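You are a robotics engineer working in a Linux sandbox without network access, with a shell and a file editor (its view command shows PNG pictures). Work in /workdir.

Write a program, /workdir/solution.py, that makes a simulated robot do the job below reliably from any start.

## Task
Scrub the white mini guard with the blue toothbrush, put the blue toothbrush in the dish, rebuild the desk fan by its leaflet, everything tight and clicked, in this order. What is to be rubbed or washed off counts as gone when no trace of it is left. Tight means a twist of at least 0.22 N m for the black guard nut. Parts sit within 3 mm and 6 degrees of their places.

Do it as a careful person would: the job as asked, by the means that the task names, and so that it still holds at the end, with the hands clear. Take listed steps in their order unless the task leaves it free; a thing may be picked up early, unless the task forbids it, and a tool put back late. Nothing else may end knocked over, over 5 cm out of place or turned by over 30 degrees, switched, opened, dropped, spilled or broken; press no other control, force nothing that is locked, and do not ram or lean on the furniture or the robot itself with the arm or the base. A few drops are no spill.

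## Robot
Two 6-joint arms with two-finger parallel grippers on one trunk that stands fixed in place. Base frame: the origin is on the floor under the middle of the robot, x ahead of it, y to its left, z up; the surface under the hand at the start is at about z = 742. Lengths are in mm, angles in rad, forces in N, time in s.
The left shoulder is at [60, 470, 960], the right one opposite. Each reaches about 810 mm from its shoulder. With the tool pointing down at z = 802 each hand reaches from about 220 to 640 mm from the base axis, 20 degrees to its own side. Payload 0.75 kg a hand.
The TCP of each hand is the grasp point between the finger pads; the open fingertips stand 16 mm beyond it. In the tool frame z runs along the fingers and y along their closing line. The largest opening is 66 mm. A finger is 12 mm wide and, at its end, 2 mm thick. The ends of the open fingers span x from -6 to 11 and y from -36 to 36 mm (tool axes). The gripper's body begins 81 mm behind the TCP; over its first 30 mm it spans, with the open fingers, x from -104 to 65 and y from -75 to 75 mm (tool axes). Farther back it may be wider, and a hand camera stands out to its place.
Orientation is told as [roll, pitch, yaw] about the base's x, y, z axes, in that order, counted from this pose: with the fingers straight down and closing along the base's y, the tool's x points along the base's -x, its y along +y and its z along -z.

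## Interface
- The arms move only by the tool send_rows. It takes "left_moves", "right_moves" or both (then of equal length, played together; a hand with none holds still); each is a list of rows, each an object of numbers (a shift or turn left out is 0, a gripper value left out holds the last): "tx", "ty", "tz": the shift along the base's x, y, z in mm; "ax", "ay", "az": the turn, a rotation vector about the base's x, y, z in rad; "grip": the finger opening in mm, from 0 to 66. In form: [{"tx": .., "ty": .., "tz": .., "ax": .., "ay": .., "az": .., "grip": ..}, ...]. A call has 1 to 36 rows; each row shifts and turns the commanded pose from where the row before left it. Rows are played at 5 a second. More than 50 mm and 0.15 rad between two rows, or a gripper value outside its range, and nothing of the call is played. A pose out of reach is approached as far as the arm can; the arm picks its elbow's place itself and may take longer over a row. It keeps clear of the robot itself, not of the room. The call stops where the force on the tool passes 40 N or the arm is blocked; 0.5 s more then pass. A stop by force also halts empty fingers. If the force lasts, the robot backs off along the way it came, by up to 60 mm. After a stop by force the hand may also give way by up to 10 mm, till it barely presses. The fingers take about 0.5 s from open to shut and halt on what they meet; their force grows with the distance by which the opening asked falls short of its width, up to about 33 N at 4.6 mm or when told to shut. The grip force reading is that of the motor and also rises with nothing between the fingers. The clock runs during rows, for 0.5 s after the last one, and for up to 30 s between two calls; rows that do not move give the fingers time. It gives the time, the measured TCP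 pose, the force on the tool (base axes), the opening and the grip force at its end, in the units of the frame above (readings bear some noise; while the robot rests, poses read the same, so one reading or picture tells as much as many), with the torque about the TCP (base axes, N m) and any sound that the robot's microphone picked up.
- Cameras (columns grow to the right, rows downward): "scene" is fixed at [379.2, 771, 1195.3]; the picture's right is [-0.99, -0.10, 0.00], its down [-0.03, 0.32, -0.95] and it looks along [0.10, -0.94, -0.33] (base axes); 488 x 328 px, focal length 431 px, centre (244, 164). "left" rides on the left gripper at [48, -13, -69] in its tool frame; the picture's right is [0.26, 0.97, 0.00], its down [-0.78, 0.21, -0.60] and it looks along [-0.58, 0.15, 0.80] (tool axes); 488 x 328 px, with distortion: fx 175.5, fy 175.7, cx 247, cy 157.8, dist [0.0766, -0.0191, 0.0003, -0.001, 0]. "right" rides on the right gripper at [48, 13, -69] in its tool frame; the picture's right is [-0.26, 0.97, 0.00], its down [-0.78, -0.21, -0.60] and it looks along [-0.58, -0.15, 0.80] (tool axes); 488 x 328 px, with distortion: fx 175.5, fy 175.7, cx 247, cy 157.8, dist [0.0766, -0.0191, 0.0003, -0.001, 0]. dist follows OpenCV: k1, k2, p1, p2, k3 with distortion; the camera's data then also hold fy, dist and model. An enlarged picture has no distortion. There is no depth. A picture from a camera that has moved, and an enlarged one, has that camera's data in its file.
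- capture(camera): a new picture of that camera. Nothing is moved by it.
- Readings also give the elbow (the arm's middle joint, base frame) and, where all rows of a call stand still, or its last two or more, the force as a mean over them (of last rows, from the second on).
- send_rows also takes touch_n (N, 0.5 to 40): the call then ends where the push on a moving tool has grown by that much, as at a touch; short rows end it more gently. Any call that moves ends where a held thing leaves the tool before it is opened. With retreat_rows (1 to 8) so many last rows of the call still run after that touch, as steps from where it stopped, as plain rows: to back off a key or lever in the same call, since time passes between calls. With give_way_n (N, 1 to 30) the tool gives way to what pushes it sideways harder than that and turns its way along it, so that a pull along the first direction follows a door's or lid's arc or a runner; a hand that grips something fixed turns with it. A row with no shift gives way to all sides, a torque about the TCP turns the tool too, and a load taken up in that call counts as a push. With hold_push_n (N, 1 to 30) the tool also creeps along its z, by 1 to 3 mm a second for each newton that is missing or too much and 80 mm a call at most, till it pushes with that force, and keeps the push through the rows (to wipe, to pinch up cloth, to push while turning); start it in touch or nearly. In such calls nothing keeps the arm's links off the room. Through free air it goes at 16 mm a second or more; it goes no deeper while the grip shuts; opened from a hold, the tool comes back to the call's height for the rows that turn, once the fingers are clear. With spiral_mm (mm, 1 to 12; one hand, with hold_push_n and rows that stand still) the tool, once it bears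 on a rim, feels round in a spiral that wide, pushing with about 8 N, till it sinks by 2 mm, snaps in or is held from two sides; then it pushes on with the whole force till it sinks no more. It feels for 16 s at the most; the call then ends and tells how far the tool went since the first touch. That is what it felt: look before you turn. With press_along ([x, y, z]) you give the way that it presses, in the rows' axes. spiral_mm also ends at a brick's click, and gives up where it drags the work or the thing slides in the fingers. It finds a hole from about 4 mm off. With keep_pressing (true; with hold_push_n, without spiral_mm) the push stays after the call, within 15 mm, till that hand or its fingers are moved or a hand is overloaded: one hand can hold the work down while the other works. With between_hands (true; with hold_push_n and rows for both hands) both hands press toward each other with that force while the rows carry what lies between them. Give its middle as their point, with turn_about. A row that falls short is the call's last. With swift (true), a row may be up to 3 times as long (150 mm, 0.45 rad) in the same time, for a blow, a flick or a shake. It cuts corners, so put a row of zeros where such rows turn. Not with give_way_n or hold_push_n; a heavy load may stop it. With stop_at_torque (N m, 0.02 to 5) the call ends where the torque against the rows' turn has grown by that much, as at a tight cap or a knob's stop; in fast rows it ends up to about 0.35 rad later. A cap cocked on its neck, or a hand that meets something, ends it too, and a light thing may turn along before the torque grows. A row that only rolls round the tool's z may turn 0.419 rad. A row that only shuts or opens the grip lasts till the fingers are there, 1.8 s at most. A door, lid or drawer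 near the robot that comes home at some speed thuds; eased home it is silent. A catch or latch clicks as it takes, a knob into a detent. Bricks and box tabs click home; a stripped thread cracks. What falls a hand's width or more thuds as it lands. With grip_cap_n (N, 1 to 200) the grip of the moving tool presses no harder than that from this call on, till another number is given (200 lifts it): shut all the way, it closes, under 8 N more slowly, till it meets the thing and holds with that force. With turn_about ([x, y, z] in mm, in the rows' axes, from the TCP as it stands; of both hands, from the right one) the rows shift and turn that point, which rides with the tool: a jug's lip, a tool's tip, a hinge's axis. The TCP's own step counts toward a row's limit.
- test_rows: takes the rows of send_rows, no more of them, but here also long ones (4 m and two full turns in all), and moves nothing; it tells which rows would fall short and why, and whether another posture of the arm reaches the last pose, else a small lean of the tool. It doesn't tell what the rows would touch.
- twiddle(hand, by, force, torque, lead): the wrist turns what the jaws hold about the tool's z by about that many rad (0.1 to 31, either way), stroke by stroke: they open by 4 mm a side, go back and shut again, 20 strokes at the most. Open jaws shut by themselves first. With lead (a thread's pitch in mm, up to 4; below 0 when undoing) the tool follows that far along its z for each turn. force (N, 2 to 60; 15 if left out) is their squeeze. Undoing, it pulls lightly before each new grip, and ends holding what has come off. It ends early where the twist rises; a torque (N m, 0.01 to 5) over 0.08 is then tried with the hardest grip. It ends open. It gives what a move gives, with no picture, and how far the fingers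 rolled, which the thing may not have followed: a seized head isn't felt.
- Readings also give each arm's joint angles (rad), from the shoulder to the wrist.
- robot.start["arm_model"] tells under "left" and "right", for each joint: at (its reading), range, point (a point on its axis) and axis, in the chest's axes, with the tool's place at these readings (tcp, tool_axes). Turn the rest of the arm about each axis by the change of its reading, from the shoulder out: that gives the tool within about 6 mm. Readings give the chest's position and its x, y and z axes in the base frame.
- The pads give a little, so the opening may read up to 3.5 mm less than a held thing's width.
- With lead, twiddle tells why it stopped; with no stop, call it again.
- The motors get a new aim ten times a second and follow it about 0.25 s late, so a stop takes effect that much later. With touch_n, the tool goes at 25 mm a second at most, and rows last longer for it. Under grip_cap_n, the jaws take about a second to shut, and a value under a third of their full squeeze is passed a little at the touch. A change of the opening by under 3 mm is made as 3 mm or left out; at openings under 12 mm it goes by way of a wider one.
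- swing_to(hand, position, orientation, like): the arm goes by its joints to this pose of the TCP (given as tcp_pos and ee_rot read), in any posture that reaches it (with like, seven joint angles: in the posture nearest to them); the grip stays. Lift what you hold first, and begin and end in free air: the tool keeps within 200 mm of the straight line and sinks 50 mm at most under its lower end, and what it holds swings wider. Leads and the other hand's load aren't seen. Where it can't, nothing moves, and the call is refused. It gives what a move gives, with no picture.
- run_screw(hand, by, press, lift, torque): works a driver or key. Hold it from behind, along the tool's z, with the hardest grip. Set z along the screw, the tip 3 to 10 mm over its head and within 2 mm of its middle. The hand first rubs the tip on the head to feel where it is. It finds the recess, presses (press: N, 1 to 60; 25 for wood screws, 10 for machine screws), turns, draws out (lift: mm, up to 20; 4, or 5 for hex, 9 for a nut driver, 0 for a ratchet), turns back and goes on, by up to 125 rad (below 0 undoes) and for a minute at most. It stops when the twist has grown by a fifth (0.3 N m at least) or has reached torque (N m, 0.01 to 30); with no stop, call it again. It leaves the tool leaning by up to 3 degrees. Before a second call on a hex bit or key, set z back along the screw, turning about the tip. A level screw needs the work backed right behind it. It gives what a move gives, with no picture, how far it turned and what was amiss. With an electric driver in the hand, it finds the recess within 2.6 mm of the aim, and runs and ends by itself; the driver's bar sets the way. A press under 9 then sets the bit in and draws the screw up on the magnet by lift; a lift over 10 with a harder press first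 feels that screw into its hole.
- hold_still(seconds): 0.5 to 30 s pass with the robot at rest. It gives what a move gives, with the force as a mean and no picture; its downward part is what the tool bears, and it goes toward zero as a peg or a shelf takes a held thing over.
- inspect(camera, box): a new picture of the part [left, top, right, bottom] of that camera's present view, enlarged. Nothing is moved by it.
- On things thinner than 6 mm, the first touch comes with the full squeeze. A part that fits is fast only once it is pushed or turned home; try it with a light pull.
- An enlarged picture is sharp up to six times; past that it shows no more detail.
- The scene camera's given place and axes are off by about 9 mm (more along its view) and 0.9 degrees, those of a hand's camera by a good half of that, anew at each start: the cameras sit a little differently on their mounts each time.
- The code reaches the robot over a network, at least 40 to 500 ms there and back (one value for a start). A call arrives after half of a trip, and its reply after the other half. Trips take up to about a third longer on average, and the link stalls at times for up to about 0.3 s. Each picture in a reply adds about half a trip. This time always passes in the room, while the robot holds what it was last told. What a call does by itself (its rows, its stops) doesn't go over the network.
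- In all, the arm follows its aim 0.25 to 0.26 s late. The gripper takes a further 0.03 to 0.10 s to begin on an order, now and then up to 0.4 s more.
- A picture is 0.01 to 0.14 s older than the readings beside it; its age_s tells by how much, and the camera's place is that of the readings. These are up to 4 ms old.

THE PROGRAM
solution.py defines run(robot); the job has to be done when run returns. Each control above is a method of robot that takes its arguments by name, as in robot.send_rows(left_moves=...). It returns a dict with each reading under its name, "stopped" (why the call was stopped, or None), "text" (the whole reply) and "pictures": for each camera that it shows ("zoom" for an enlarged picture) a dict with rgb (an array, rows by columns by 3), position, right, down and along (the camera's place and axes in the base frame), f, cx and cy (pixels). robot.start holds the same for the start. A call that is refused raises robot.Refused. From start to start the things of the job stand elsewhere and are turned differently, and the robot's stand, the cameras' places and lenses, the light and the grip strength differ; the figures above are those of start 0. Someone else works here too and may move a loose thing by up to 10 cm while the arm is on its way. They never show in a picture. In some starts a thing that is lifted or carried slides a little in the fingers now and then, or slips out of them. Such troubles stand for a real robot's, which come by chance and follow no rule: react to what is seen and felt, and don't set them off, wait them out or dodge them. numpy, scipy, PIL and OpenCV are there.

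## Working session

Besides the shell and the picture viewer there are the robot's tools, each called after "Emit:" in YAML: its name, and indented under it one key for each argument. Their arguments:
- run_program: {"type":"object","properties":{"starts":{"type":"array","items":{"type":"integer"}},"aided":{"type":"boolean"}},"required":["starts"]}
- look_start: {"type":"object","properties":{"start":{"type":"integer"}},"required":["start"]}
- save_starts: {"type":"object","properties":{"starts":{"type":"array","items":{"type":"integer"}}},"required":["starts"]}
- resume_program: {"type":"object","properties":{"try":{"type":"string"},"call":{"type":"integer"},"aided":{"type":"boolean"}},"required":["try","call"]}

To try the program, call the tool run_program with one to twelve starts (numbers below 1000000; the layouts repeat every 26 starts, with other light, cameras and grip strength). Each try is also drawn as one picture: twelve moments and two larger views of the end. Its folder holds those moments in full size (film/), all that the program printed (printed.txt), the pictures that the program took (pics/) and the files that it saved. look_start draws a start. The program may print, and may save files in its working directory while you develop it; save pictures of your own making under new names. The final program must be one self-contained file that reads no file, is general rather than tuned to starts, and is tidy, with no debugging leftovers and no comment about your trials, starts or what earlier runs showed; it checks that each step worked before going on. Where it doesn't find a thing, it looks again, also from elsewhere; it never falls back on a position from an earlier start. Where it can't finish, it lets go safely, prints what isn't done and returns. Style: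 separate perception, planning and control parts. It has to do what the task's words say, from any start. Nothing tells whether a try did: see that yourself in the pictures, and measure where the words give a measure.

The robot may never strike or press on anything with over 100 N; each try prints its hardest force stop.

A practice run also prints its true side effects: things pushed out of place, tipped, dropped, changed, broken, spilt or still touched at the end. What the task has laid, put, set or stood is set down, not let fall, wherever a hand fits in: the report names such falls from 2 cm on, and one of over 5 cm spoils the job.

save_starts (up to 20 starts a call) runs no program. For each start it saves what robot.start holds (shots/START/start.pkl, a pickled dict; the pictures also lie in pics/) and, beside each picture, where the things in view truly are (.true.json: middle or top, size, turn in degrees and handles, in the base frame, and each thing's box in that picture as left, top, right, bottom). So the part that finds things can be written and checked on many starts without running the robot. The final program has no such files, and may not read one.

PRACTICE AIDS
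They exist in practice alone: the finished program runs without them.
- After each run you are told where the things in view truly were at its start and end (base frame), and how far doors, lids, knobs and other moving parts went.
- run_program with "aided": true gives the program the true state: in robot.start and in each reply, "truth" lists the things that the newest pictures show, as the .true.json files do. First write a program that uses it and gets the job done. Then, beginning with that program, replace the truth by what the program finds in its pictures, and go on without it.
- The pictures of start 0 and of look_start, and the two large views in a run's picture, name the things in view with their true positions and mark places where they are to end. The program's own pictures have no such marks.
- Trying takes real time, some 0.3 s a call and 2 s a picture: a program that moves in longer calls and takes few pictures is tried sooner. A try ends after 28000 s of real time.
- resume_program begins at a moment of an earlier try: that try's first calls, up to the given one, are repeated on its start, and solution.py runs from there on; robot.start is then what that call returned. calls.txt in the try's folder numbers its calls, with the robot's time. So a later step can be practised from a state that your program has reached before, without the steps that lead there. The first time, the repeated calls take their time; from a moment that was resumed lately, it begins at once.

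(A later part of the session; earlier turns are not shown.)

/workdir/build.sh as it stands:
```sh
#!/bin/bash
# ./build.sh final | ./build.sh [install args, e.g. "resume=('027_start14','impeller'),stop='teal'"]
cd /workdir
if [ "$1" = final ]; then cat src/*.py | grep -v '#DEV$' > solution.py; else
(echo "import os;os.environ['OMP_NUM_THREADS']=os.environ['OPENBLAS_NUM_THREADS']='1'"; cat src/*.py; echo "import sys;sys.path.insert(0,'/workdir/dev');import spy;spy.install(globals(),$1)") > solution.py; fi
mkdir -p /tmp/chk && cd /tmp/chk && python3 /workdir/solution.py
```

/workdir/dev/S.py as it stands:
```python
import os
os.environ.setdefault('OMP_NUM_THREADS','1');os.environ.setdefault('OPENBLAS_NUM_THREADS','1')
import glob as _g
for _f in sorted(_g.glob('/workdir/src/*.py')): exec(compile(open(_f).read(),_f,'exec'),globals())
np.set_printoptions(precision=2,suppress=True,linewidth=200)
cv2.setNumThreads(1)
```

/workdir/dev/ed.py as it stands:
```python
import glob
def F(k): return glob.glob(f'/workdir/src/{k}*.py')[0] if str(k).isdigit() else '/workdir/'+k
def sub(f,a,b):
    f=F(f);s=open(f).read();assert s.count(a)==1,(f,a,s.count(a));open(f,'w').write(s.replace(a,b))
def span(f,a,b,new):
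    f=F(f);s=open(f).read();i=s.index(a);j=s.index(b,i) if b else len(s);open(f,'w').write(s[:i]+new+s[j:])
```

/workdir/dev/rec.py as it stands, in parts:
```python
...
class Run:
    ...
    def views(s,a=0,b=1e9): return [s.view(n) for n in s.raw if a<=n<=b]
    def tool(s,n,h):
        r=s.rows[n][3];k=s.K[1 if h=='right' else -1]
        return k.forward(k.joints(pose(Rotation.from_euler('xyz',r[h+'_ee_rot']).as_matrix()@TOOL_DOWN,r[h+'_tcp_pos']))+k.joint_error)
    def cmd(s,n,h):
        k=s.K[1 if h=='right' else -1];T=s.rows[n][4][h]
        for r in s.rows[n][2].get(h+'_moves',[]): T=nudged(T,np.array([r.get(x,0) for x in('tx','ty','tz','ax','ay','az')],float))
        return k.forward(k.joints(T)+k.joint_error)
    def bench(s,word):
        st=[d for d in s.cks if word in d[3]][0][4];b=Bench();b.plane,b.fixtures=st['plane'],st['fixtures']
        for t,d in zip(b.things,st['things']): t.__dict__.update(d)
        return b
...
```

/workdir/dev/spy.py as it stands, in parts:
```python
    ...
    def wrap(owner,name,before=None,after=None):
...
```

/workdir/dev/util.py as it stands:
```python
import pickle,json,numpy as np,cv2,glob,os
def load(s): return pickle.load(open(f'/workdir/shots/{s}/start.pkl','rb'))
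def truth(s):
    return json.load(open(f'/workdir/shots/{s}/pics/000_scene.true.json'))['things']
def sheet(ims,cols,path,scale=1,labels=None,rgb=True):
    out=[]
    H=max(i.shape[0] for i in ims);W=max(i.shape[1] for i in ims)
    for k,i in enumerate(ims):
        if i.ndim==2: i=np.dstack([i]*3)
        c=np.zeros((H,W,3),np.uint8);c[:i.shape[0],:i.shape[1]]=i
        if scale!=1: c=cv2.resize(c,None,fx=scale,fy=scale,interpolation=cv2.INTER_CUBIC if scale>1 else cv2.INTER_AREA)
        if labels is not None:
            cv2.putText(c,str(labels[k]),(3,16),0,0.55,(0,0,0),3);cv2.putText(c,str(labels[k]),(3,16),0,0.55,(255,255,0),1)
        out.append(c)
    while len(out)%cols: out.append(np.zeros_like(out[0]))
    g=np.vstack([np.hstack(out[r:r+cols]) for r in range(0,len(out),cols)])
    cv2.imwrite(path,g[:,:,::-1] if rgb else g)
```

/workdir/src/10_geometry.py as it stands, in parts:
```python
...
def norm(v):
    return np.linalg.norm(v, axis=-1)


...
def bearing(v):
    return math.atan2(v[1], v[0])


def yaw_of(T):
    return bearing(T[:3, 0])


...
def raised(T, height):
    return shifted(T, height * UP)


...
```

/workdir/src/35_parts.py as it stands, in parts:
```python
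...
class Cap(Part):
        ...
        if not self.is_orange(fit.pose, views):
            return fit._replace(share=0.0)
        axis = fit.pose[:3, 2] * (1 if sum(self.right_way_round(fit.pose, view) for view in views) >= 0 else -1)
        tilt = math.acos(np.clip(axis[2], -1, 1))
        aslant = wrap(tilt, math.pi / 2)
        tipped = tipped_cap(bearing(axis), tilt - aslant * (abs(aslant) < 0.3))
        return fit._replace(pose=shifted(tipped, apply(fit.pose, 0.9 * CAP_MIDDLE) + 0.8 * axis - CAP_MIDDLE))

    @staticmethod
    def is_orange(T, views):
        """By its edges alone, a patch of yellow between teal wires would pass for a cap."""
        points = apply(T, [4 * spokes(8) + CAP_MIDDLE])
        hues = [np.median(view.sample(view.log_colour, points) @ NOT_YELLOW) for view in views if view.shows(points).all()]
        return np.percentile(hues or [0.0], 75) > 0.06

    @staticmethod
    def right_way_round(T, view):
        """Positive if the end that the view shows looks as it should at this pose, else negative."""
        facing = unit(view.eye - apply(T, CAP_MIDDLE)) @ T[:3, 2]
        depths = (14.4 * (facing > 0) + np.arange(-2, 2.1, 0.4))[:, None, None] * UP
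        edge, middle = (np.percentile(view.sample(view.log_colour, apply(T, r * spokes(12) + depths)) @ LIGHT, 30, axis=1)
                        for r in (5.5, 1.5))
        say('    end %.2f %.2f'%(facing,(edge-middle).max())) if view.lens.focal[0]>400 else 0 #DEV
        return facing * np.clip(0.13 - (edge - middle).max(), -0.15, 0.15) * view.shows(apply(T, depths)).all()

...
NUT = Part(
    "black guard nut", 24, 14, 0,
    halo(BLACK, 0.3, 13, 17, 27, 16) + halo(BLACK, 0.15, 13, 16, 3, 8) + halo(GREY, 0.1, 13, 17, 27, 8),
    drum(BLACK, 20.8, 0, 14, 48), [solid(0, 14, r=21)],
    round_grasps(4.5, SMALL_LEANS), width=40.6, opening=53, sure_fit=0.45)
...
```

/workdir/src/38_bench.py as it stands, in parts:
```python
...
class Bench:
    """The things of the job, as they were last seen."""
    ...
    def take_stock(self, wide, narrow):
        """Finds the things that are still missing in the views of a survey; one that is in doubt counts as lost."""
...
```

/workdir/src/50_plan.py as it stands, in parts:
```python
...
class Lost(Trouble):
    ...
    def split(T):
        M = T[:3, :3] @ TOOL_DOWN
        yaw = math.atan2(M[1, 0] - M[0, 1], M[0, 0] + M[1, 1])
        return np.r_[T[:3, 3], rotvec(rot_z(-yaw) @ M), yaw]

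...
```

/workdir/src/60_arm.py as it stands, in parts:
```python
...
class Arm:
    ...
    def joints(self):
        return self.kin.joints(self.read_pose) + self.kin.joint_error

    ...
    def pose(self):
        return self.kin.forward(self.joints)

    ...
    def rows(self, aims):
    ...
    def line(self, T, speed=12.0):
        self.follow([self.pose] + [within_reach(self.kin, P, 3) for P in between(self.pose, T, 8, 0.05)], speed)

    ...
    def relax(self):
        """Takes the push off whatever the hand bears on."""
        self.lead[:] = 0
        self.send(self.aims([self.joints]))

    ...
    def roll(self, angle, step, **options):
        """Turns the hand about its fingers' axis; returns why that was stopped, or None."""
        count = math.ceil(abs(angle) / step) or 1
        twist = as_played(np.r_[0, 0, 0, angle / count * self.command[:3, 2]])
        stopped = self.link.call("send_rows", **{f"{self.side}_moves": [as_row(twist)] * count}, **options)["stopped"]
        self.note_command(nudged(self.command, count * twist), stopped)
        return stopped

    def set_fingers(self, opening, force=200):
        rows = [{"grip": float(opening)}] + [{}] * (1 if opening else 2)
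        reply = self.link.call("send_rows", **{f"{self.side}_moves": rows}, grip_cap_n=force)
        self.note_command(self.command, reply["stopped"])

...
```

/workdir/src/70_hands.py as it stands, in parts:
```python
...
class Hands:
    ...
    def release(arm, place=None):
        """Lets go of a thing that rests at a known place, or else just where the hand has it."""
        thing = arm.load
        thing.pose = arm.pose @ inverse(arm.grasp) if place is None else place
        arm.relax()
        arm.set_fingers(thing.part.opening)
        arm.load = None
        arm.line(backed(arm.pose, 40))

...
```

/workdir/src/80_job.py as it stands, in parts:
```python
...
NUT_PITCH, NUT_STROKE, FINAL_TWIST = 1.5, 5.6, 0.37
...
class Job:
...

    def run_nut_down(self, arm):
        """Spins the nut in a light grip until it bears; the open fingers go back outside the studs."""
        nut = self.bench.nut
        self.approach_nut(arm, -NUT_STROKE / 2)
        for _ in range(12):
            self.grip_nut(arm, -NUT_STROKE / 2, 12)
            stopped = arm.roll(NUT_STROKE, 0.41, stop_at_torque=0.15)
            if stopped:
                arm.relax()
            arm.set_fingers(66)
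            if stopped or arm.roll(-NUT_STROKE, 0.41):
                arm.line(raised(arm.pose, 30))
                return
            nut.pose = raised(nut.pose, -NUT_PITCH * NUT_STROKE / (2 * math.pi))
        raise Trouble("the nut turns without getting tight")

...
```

```bash
cd /workdir/dev; python3 - <<'E'
from rec import *
R=Run('074_start238')
for n in list(range(549,559))+list(range(584,592))+list(range(738,743)):
    if n in R.rows:
        r=R.rows[n][3];mv=R.rows[n][2].get('right_moves',[])
        print(n,len(mv),{k:v for k,v in R.rows[n][2].items() if 'moves' not in k},mv[-1].get('grip') if mv else '',R.tool(n,'right')[:3,3].round(1),R.cmd(n,'right')[:3,3].round(1),r['right_ft_force'],r['right_gripper_width'],R.K[1].joints(R.tool(n,'right')).round(2).tolist()[1:])
E
grep -n "def set_fingers" -A16 ../src/60_arm.py; grep -n "def relax" -A16 ../src/60_arm.py;  grep -n "def line" -A10 ../src/60_arm.py; cat /tmp/dry.txt | cut -c1-100
```

```text
549 1 {} None [444.3 -49.5 863.3] [444.1 -45.8 874.4] [2.1, 2.3, 0.3] 65.7 [0.89, 0.81, 0.0, 1.44, -2.8]
551 3 {'grip_cap_n': 12} None [443.4 -49.8 861. ] [446.8 -46.7 880.5] [2.2, 1.5, 0.2] 41.0 [0.89, 0.81, 0.0, 1.43, -2.8]
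552 14 {'stop_at_torque': 0.15} None [442.8 -50.4 860.7] [446.8 -46.7 880.5] [1.4, 1.1, 0.4] 40.7 [0.89, 0.81, -0.0, 1.44, -0.32]
553 1 {} None [442.6 -50.3 861. ] [445.4 -47.5 877.8] [-0.1, 1.1, -9.6] 40.7 [0.89, 0.81, -0.0, 1.44, -0.32]
554 2 {'grip_cap_n': 200} None [453.2 -55.5 861.6] [445.4 -47.5 877.8] [7.3, 5.5, -13.7] 65.4 [0.89, 0.82, -0.01, 1.42, -0.34]
555 4 {} None [453.1 -55.4 863.6] [456.  -52.5 918.4] [2.3, 2.3, 0.8] 66.1 [0.9, 0.79, -0.02, 1.44, -0.34]
558 7 {} None [452.9 -55.  905.5] [454.1 -52.1 930. ] [-0.2, -0.6, -1.5] 66.1 [0.88, 0.68, -0.01, 1.57, -0.34]
585 3 {'grip_cap_n': 12} None [442.9 -50.  861.2] [446.4 -46.7 881.8] [1.1, 1.1, -0.3] 41.4 [0.9, 0.81, -0.0, 1.44, -2.8]
586 14 {'stop_at_torque': 0.15} None [443.  -49.4 861.3] [446.4 -46.7 881.8] [3.7, 2.8, 2.2] 41.0 [0.9, 0.81, -0.0, 1.44, -0.69]
587 1 {} None [442.8 -49.5 861.6] [445.6 -46.5 878.4] [3.1, 2.4, -9.6] 40.7 [0.9, 0.81, -0.0, 1.44, -0.69]
588 2 {'grip_cap_n': 200} None [442.7 -49.5 861.6] [445.6 -46.5 878.4] [1.5, 2.1, -11.0] 44.5 [0.9, 0.81, -0.0, 1.44, -0.69]
589 4 {} None [442.9 -47.8 870.6] [445.4 -46.5 918.3] [-0.1, -0.7, 0.4] 44.1 [0.91, 0.76, -0.0, 1.49, -0.7]
738 3 {} None [631.  -89.9 840.9] [633.8 -88.4 848.3] [0.7, 0.3, 1.7] 57.8 [0.92, 0.99, -0.14, 0.53, 0.21]
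741 6 {} None [638.9 -83.3 843.1] [658.4 -77.  822.9] [-1.3, -2.1, 6.2] 57.8 [0.96, 0.9, -0.14, 0.58, 0.09]
226:    def set_fingers(self, opening, force=200):
227-        rows = [{"grip": float(opening)}] + [{}] * (1 if opening else 2)
228-        reply = self.link.call("send_rows", **{f"{self.side}_moves": rows}, grip_cap_n=force)
229-        self.note_command(self.command, reply["stopped"])
230-
231-    def pause(self):
232-        self.link.call("hold_still", seconds=0.5)
233-
234-    def come_to_rest(self):
235-        try:
236-            self.anchor()
237-        except Trouble:
238-            self.pause()
239-
240-    def picture(self):
241-        return View(self.link.call("capture", camera=self.side)["pictures"][self.side], self.kin, self.opening)
242-
196:    def relax(self):
197-        """Takes the push off whatever the hand bears on."""
198-        self.lead[:] = 0
199-        self.send(self.aims([self.joints]))
200-
201-    def yielding(self):
202-        """How far the joints' aims must lead for each newton with which the fingertips are to press down."""
203-        return self.kin.jacobian(self.joints, apply(self.pose, [0, 0, 14]))[2] / -1000 / self.STIFFNESS
204-
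205-    def press(self, done, limit, step=3):
206-        """Presses straight down where the hand touches, harder and harder until `done` or the limit in N."""
207-        start = self.pose
208-        self.line(raised(start, -4), 3)
209-        pushed, lowered = self.yielding(), self.kin.joints(raised(self.pose, -1)) - self.joints
210-        aim = self.kin.joints(self.command)
211-        for force in np.arange(step, 1.4 * limit, step):
212-            felt = self.reading("ft_force")
163:    def line(self, T, speed=12.0):
164-        self.follow([self.pose] + [within_reach(self.kin, P, 3) for P in between(self.pose, T, 8, 0.05)], speed)
165-
166-    def settle(self, T, tolerance=0.5):
167-        """Eases the hand onto a pose nearby, against its joints' friction; the height matters least."""
168-        scale = np.array([1, 1, 0.5, 60, 60, 60])
169-        for slack in tolerance * np.linspace(1, 2.8, 12):
170-            if not is_near(T, self.pose, 28):
171-                raise Trouble(f"the {self.side} hand has not got to its place")
172-            self.review_command()
173-            error = difference(T, self.pose)
0 blR4 wwworR10 orR10 whR0 nuL11 nuR1 yeL16 yeR0 teR2 orR2 orR3  970s/21
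1 whL0 blR3 wwwwworR12 orR11 whR0 nuL4 yeL3 teR11 orR5 orR3  1033s/28
2 whL0 blR3 wwwworR12 orR11 whR1 nuL3 yeL5 teR13 orR5 orR3  993s/31
3 whL0 blR7 wwwworL22 orR11 whL0 nuL2 yeL2 teR16 orL16 orR9 orR3 {'r:white:mounttea': 2} 1065s/29
4 whL0 blR11 wwwwwhR0 nuL2 yeL1 teR21 teL2 orL19 orR9 orL6  1044s/31
5 blR4 wwwnuR37 orR10 orR11 whR0 nuR1 yeL22 yeR0 teR2 orR2 orR3 {'l:fix:scrubwhi': 2} 973s/20
6 whL0 blR3 wwwworR14 orR11 whR0 nuL3 yeL5 teR8 orR5 orR3 {'r:motor:mounttea': -1, 'r:white:mounttea
7 whL0 blR4 wwworR15 orR17 whR0 nuL9 nuR1 yeL32 yeR1 teR12 orR4 orR3  1038s/35
8 whL0 blR3 wwwworR10 orR26 whR0 nuL5 yeL6 teR1 orR2 orR3 {'r:motor:clearsma': 1} 994s/23
9 whL0 blR3 wwwworR12 orR11 whL0 nuL3 yeL5 teR11 orR5 orR3  992s/29
10 whL0 blR4 wwworR10 whR0 nuL10 nuR1 yeL17 yeR0 teR2 orL9 orR2 orR3  1013s/22
11 whL0 blR3 wwwwnuR22 orR11 whL0 nuR1 yeL6 teR1 orL11 orR2 orR3  1029s/23
12 whL0 blR3 wwwworR14 orL17 whL2 nuL3 yeL4 teR11 orR5 orR3  1012s/28
13 blR3 wwwworR10 orR10 whR1 nuL5 yeL6 teR1 orR2 orR3  957s/21
14 whL0 blR3 wworR13 orR13 whR1 nuL9 nuR1 yeL14 yeR0 teR2 orR2 orR3  966s/21
15 whL0 blR3 wwworR10 whL0 nuL5 yeL6 teR1 orR2 orL11 orR3  971s/22
16 blR3 wwwnuR22 orR10 whR0 nuR1 yeL6 teR1 orR2 orR8  911s/20
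17 whL0 blR16 wwwwwworL21 orR13 whR0 nuL2 yeL2 teR15 orL16 orR9 orR3 {'r:white:mounttea': 2} 1129s/3
18 blR3 wwworR10 orR10 whR0 nuL10 nuR1 yeL18 yeR1 teR2 orR2 orR3  978s/22
19 whL0 blR3 wwwworR10 whR0 nuL3 yeL4 teR11 orL16 orR5 orR3  996s/28
20 blR3 wwworR26 whR0 nuL5 yeL6 teR1 orL10 orR2 orR3 {'r:motor:clearsma': 3} 928s/22
21 whL0 blR4 wwwworL44 whR0 nuL3 yeL5 teR11 orL15 orR6 orL9  1021s/37
22 whL0 blR3 wwwnuR22 orR10 whR0 nuR1 yeL13 yeR0 teR1 orL10 orR2 orR3  994s/23
23 whL0 blR3 wwwworR12 orR11 whL1 nuL3 yeL3 teR11 orR5 orR3  995s/28
24 whL0 blR4 wwwworL15 whL0 nuL3 yeL5 teR11 orL12 orR5 orR3  1028s/31
25 whL0 blR3 wwwworR12 orR12 whR0 nuL3 yeL5 teR9 orR5 orR3  990s/19
```

```bash
cd /workdir; grep -H "Trying to tighten" runs/0[5-7]*/printed.txt | cut -c6-150 | sed 's/printed.txt:Trying to tighten the guard nut//' | head -20; cd dev; cat > an98.py <<'E'
from rec import *
import glob
for d in sorted(sum([glob.glob('/workdir/runs/'+g+'/data.pkl') for g in sys.argv[1:]],[])):
    run=d.split('/')[-2];R=Run(run);o=[]
    try: B=R.bench('tighten')
    except Exception: continue
    for n,r in R.rows.items():
        if r[2].get('stop_at_torque')==0.15:
            m=next((m for m in range(n+1,n+5) if m in R.rows and R.rows[m][2].get('grip_cap_n')),None)
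            if m:
                A,C=R.tool(n,'right'),R.tool(m,'right');ang=wrap(bearing(A[:3,1])-yaw_of(B.motor.pose),math.pi)
                o.append('%.0f/%.0f%s'%(A[2,3]-16-B.motor.pose[2,3]-94.5,norm((A-C)[:2,3]),'!' if R.rows[m][3]['right_gripper_width']<60 else '')+('@%.2f'%ang if not o or r[3]['stopped'] else ''))
    print(run[9:],'%.2f'%wrap(yaw_of(B.motor.pose),math.pi),*o)
E
python3 an98.py '069*' '071*' '074*'
```

```text
192 -0.00 16/0@-0.60 16/0 15/0 12/1 12/1 13/0 13/0@-0.28
193 -0.01 15/1@-0.43 15/1 15/0 14/0 12/0 12/0 12/4@0.87
194 0.01 15/1@-0.45 15/1 14/1 13/1 12/1 11/0 13/0@0.81
195 0.01 17/0@-0.46 16/0 14/0 13/1 12/0 13/0 13/0@-0.18
196 0.01 16/0@-0.60 14/0 14/0 12/0 12/0 12/0 13/0@-0.35
197 -0.01 15/0@-0.45 15/0 13/0 13/0 13/0 13/0 13/1@-0.25
198 0.02 16/0@-0.46 16/0 14/0 12/1 12/0 12/1 12/0@-0.20
199 0.02 16/0@-0.41 14/1 14/0 12/1 9/0 10/0 15/2@0.41
200 -0.01 14/0@-0.60 13/0 12/0 13/0 12/1 12/1 13/1@0.48
201 0.01 17/1@-0.44 15/1 13/1 14/1 11/1 12/1 14/1@-0.19
202 -0.01 17/1@-0.45 16/0 14/0 14/0 11/0 12/0 13/1@0.58
203 0.00 15/0@-0.45 15/1 13/1 10/1 12/1 12/0 13/1@-0.18
204 0.00 16/1@-0.54 16/1 13/0 14/0 12/0 13/0 14/5@0.55
205 -0.00 15/1@-0.44 14/0 12/1 13/0 13/0 14/0 14/0@-0.32
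206 -0.01 16/0@-0.45 16/0 13/0 14/0 14/0 12/0 13/1@-0.05
207 0.03 16/0@-0.48 16/0 11/0 13/0 13/0 10/0 12/8@0.85
208 0.01 16/0@-0.61 16/0 15/0 12/0 13/0 13/0 13/1@0.62
209 -0.00 18/0@-0.46 14/0 14/1 13/0 14/0 11/0 12/12@0.90
212 0.00 17/1@-0.39 14/1 12/0 10/0 13/0 12/0 12/0 12/2@0.64
213 0.00 16/0@-0.60 16/0 14/0 14/1 10/0 11/0 11/1@-0.31
214 -0.00 15/0@-0.45 15/0 13/1 13/1 12/0 11/1 13/1@-0.18
215 0.01 14/1@-0.66 15/1 13/0 13/0 13/0 12/1 13/2@-0.44
216 0.00 16/1@-0.43 16/1 15/1 13/0 13/0 12/1 11/1@-0.20
217 -0.00 15/0@-0.44 14/0 16/1 11/1 11/1 11/1 13/8@0.70
147 0.01 19/0@-0.40 13/1 14/1 12/0 9/1 12/0 16/0@0.35
231 0.00 17/0@-0.44 16/0 15/0 10/1 11/0 12/1 13/1@-0.36
235 0.00 16/0@-0.46 16/1 13/1 14/1 13/1 13/1 13/0@-0.12
237 -0.00 18/0@-0.38 14/0 14/1 15/0 16/0 12/0 11/1@-0.23
238 -0.01 16/0@-0.39 14/1 13/0 10/10 13/0 8/12@-0.42 12/0 9/0!@-0.05 14/0@-1.25
241 0.01 14/0@-0.66 15/1 14/1 13/0 12/0 12/1 13/2@0.67
251 0.00 17/1@-0.39 15/0 14/1 14/0 12/1 11/0 10/0 12/0@-0.11
263 0.00 15/0@-0.39 15/1 12/0 11/0 11/0 14/0 12/1@-0.22
277 0.00 17/1@-0.39 13/0 13/1 11/0 12/0 11/0 11/0 9/2@-0.03
47 -0.00 16/0@-0.45 15/0 14/0 12/0 10/0 10/0 12/0@-0.18
69 -0.00 15/1@-0.39 13/0 12/0 11/0 13/0 13/0 11/1@0.24
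```

```bash
cd /workdir/dev; cat > /tmp/e.py <<'E'
from ed import *
sub(80,'''    def run_nut_down(self, arm):''','''    @staticmethod
    def leave_nut(arm):
        """The fingers open only a little until they are above the studs, which may stand right behind them."""
        arm.relax()
        arm.set_fingers(NUT.width + 5)
        arm.line(raised(arm.pose, 45))
        arm.set_fingers(66)

    def run_nut_down(self, arm):''')
sub(80,'''            stopped = arm.roll(NUT_STROKE, 0.41, stop_at_torque=0.15)
            if stopped:
                arm.relax()
            arm.set_fingers(66)
            if stopped or arm.roll(-NUT_STROKE, 0.41):
''','''            if arm.roll(NUT_STROKE, 0.41, stop_at_torque=0.15):
                self.leave_nut(arm)
                return
            arm.set_fingers(66)
            if arm.roll(-NUT_STROKE, 0.41):
''')
sub(80,'''        arm.relax()
        arm.set_fingers(66)
        arm.line(raised(arm.pose, 45))
        if twist''','''        self.leave_nut(arm)
        if twist''')
E
python3 - < /tmp/e.py; cat > an99.py <<'E'
from rec import *
import S,time
S.say=lambda *a:0
for run in sys.argv[1:]:
    R=Run(run);V=R.views(0,76);B=Bench();t0=time.process_time()
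    miss=B.take_stock([v for v in V if v.lens.focal[0]<200],[v for v in V if v.lens.focal[0]>=200])
    try: O=R.bench('scrub');d=[round(min(norm(c.pose[:2,3]-o.pose[:2,3]) for o in O.caps),1) for c in B.caps]
    except Exception: d=[c.pose is not None and c.pose[:3,3].round() for c in B.caps]
    print(run,[t.part.name for t in miss],[t.part.name for t in B.things if t.lost],*d,'%.0fs'%(time.process_time()-t0),flush=True)
E
f(){ for s in "$@"; do ls -d ../runs/*_start$s/data.pkl | head -1 | cut -d/ -f3; done; }
python3 an99.py 074_start134 $(f 106 164 216 190 114) > /tmp/a9 2>&1 & python3 an99.py $(f 251 198 201 209 116 192) > /tmp/b9 2>&1; wait; cat /tmp/a9 /tmp/b9; python3 dry.py 2 | cut -c1-100
```

```text
074_start134 [] [] [678. 308. 747.] [455.  87. 746.] 36s
056_start106 [] [] 180.2 0.1 37s
062_start164 [] [] 0.1 0.2 38s
071_start216 [] [] 0.2 0.1 41s
068_start190 [] [] 0.1 0.2 42s
057_start114 [] [] 0.0 0.2 37s
074_start251 [] [] 0.1 0.1 37s
069_start198 [] [] 0.0 0.1 39s
069_start201 [] [] 0.0 0.0 38s
071_start209 [] [] 0.1 0.0 42s
057_start116 [] [] 0.1 0.2 40s
069_start192 [] [] 0.0 0.1 36s
2 whL0 blR3 wwwworR12 orR11 whR1 nuL3 yeL5 teR13 orR5 orR3  994s/35
```

```bash
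cd /workdir; ./build.sh final && cp solution.py old/solution_075.py && cp -r src old/src_075; grep -n "say(\|DEV\|spy" solution.py; python3 -m pyflakes solution.py 2>&1 | head; wc -l solution.py; rm -rf /tmp/mos; df -h /workdir | tail -1
```

```text
python3.13: No module named pyflakes
2495 solution.py
/dev/vda        252G   17G   65G  21% /
```

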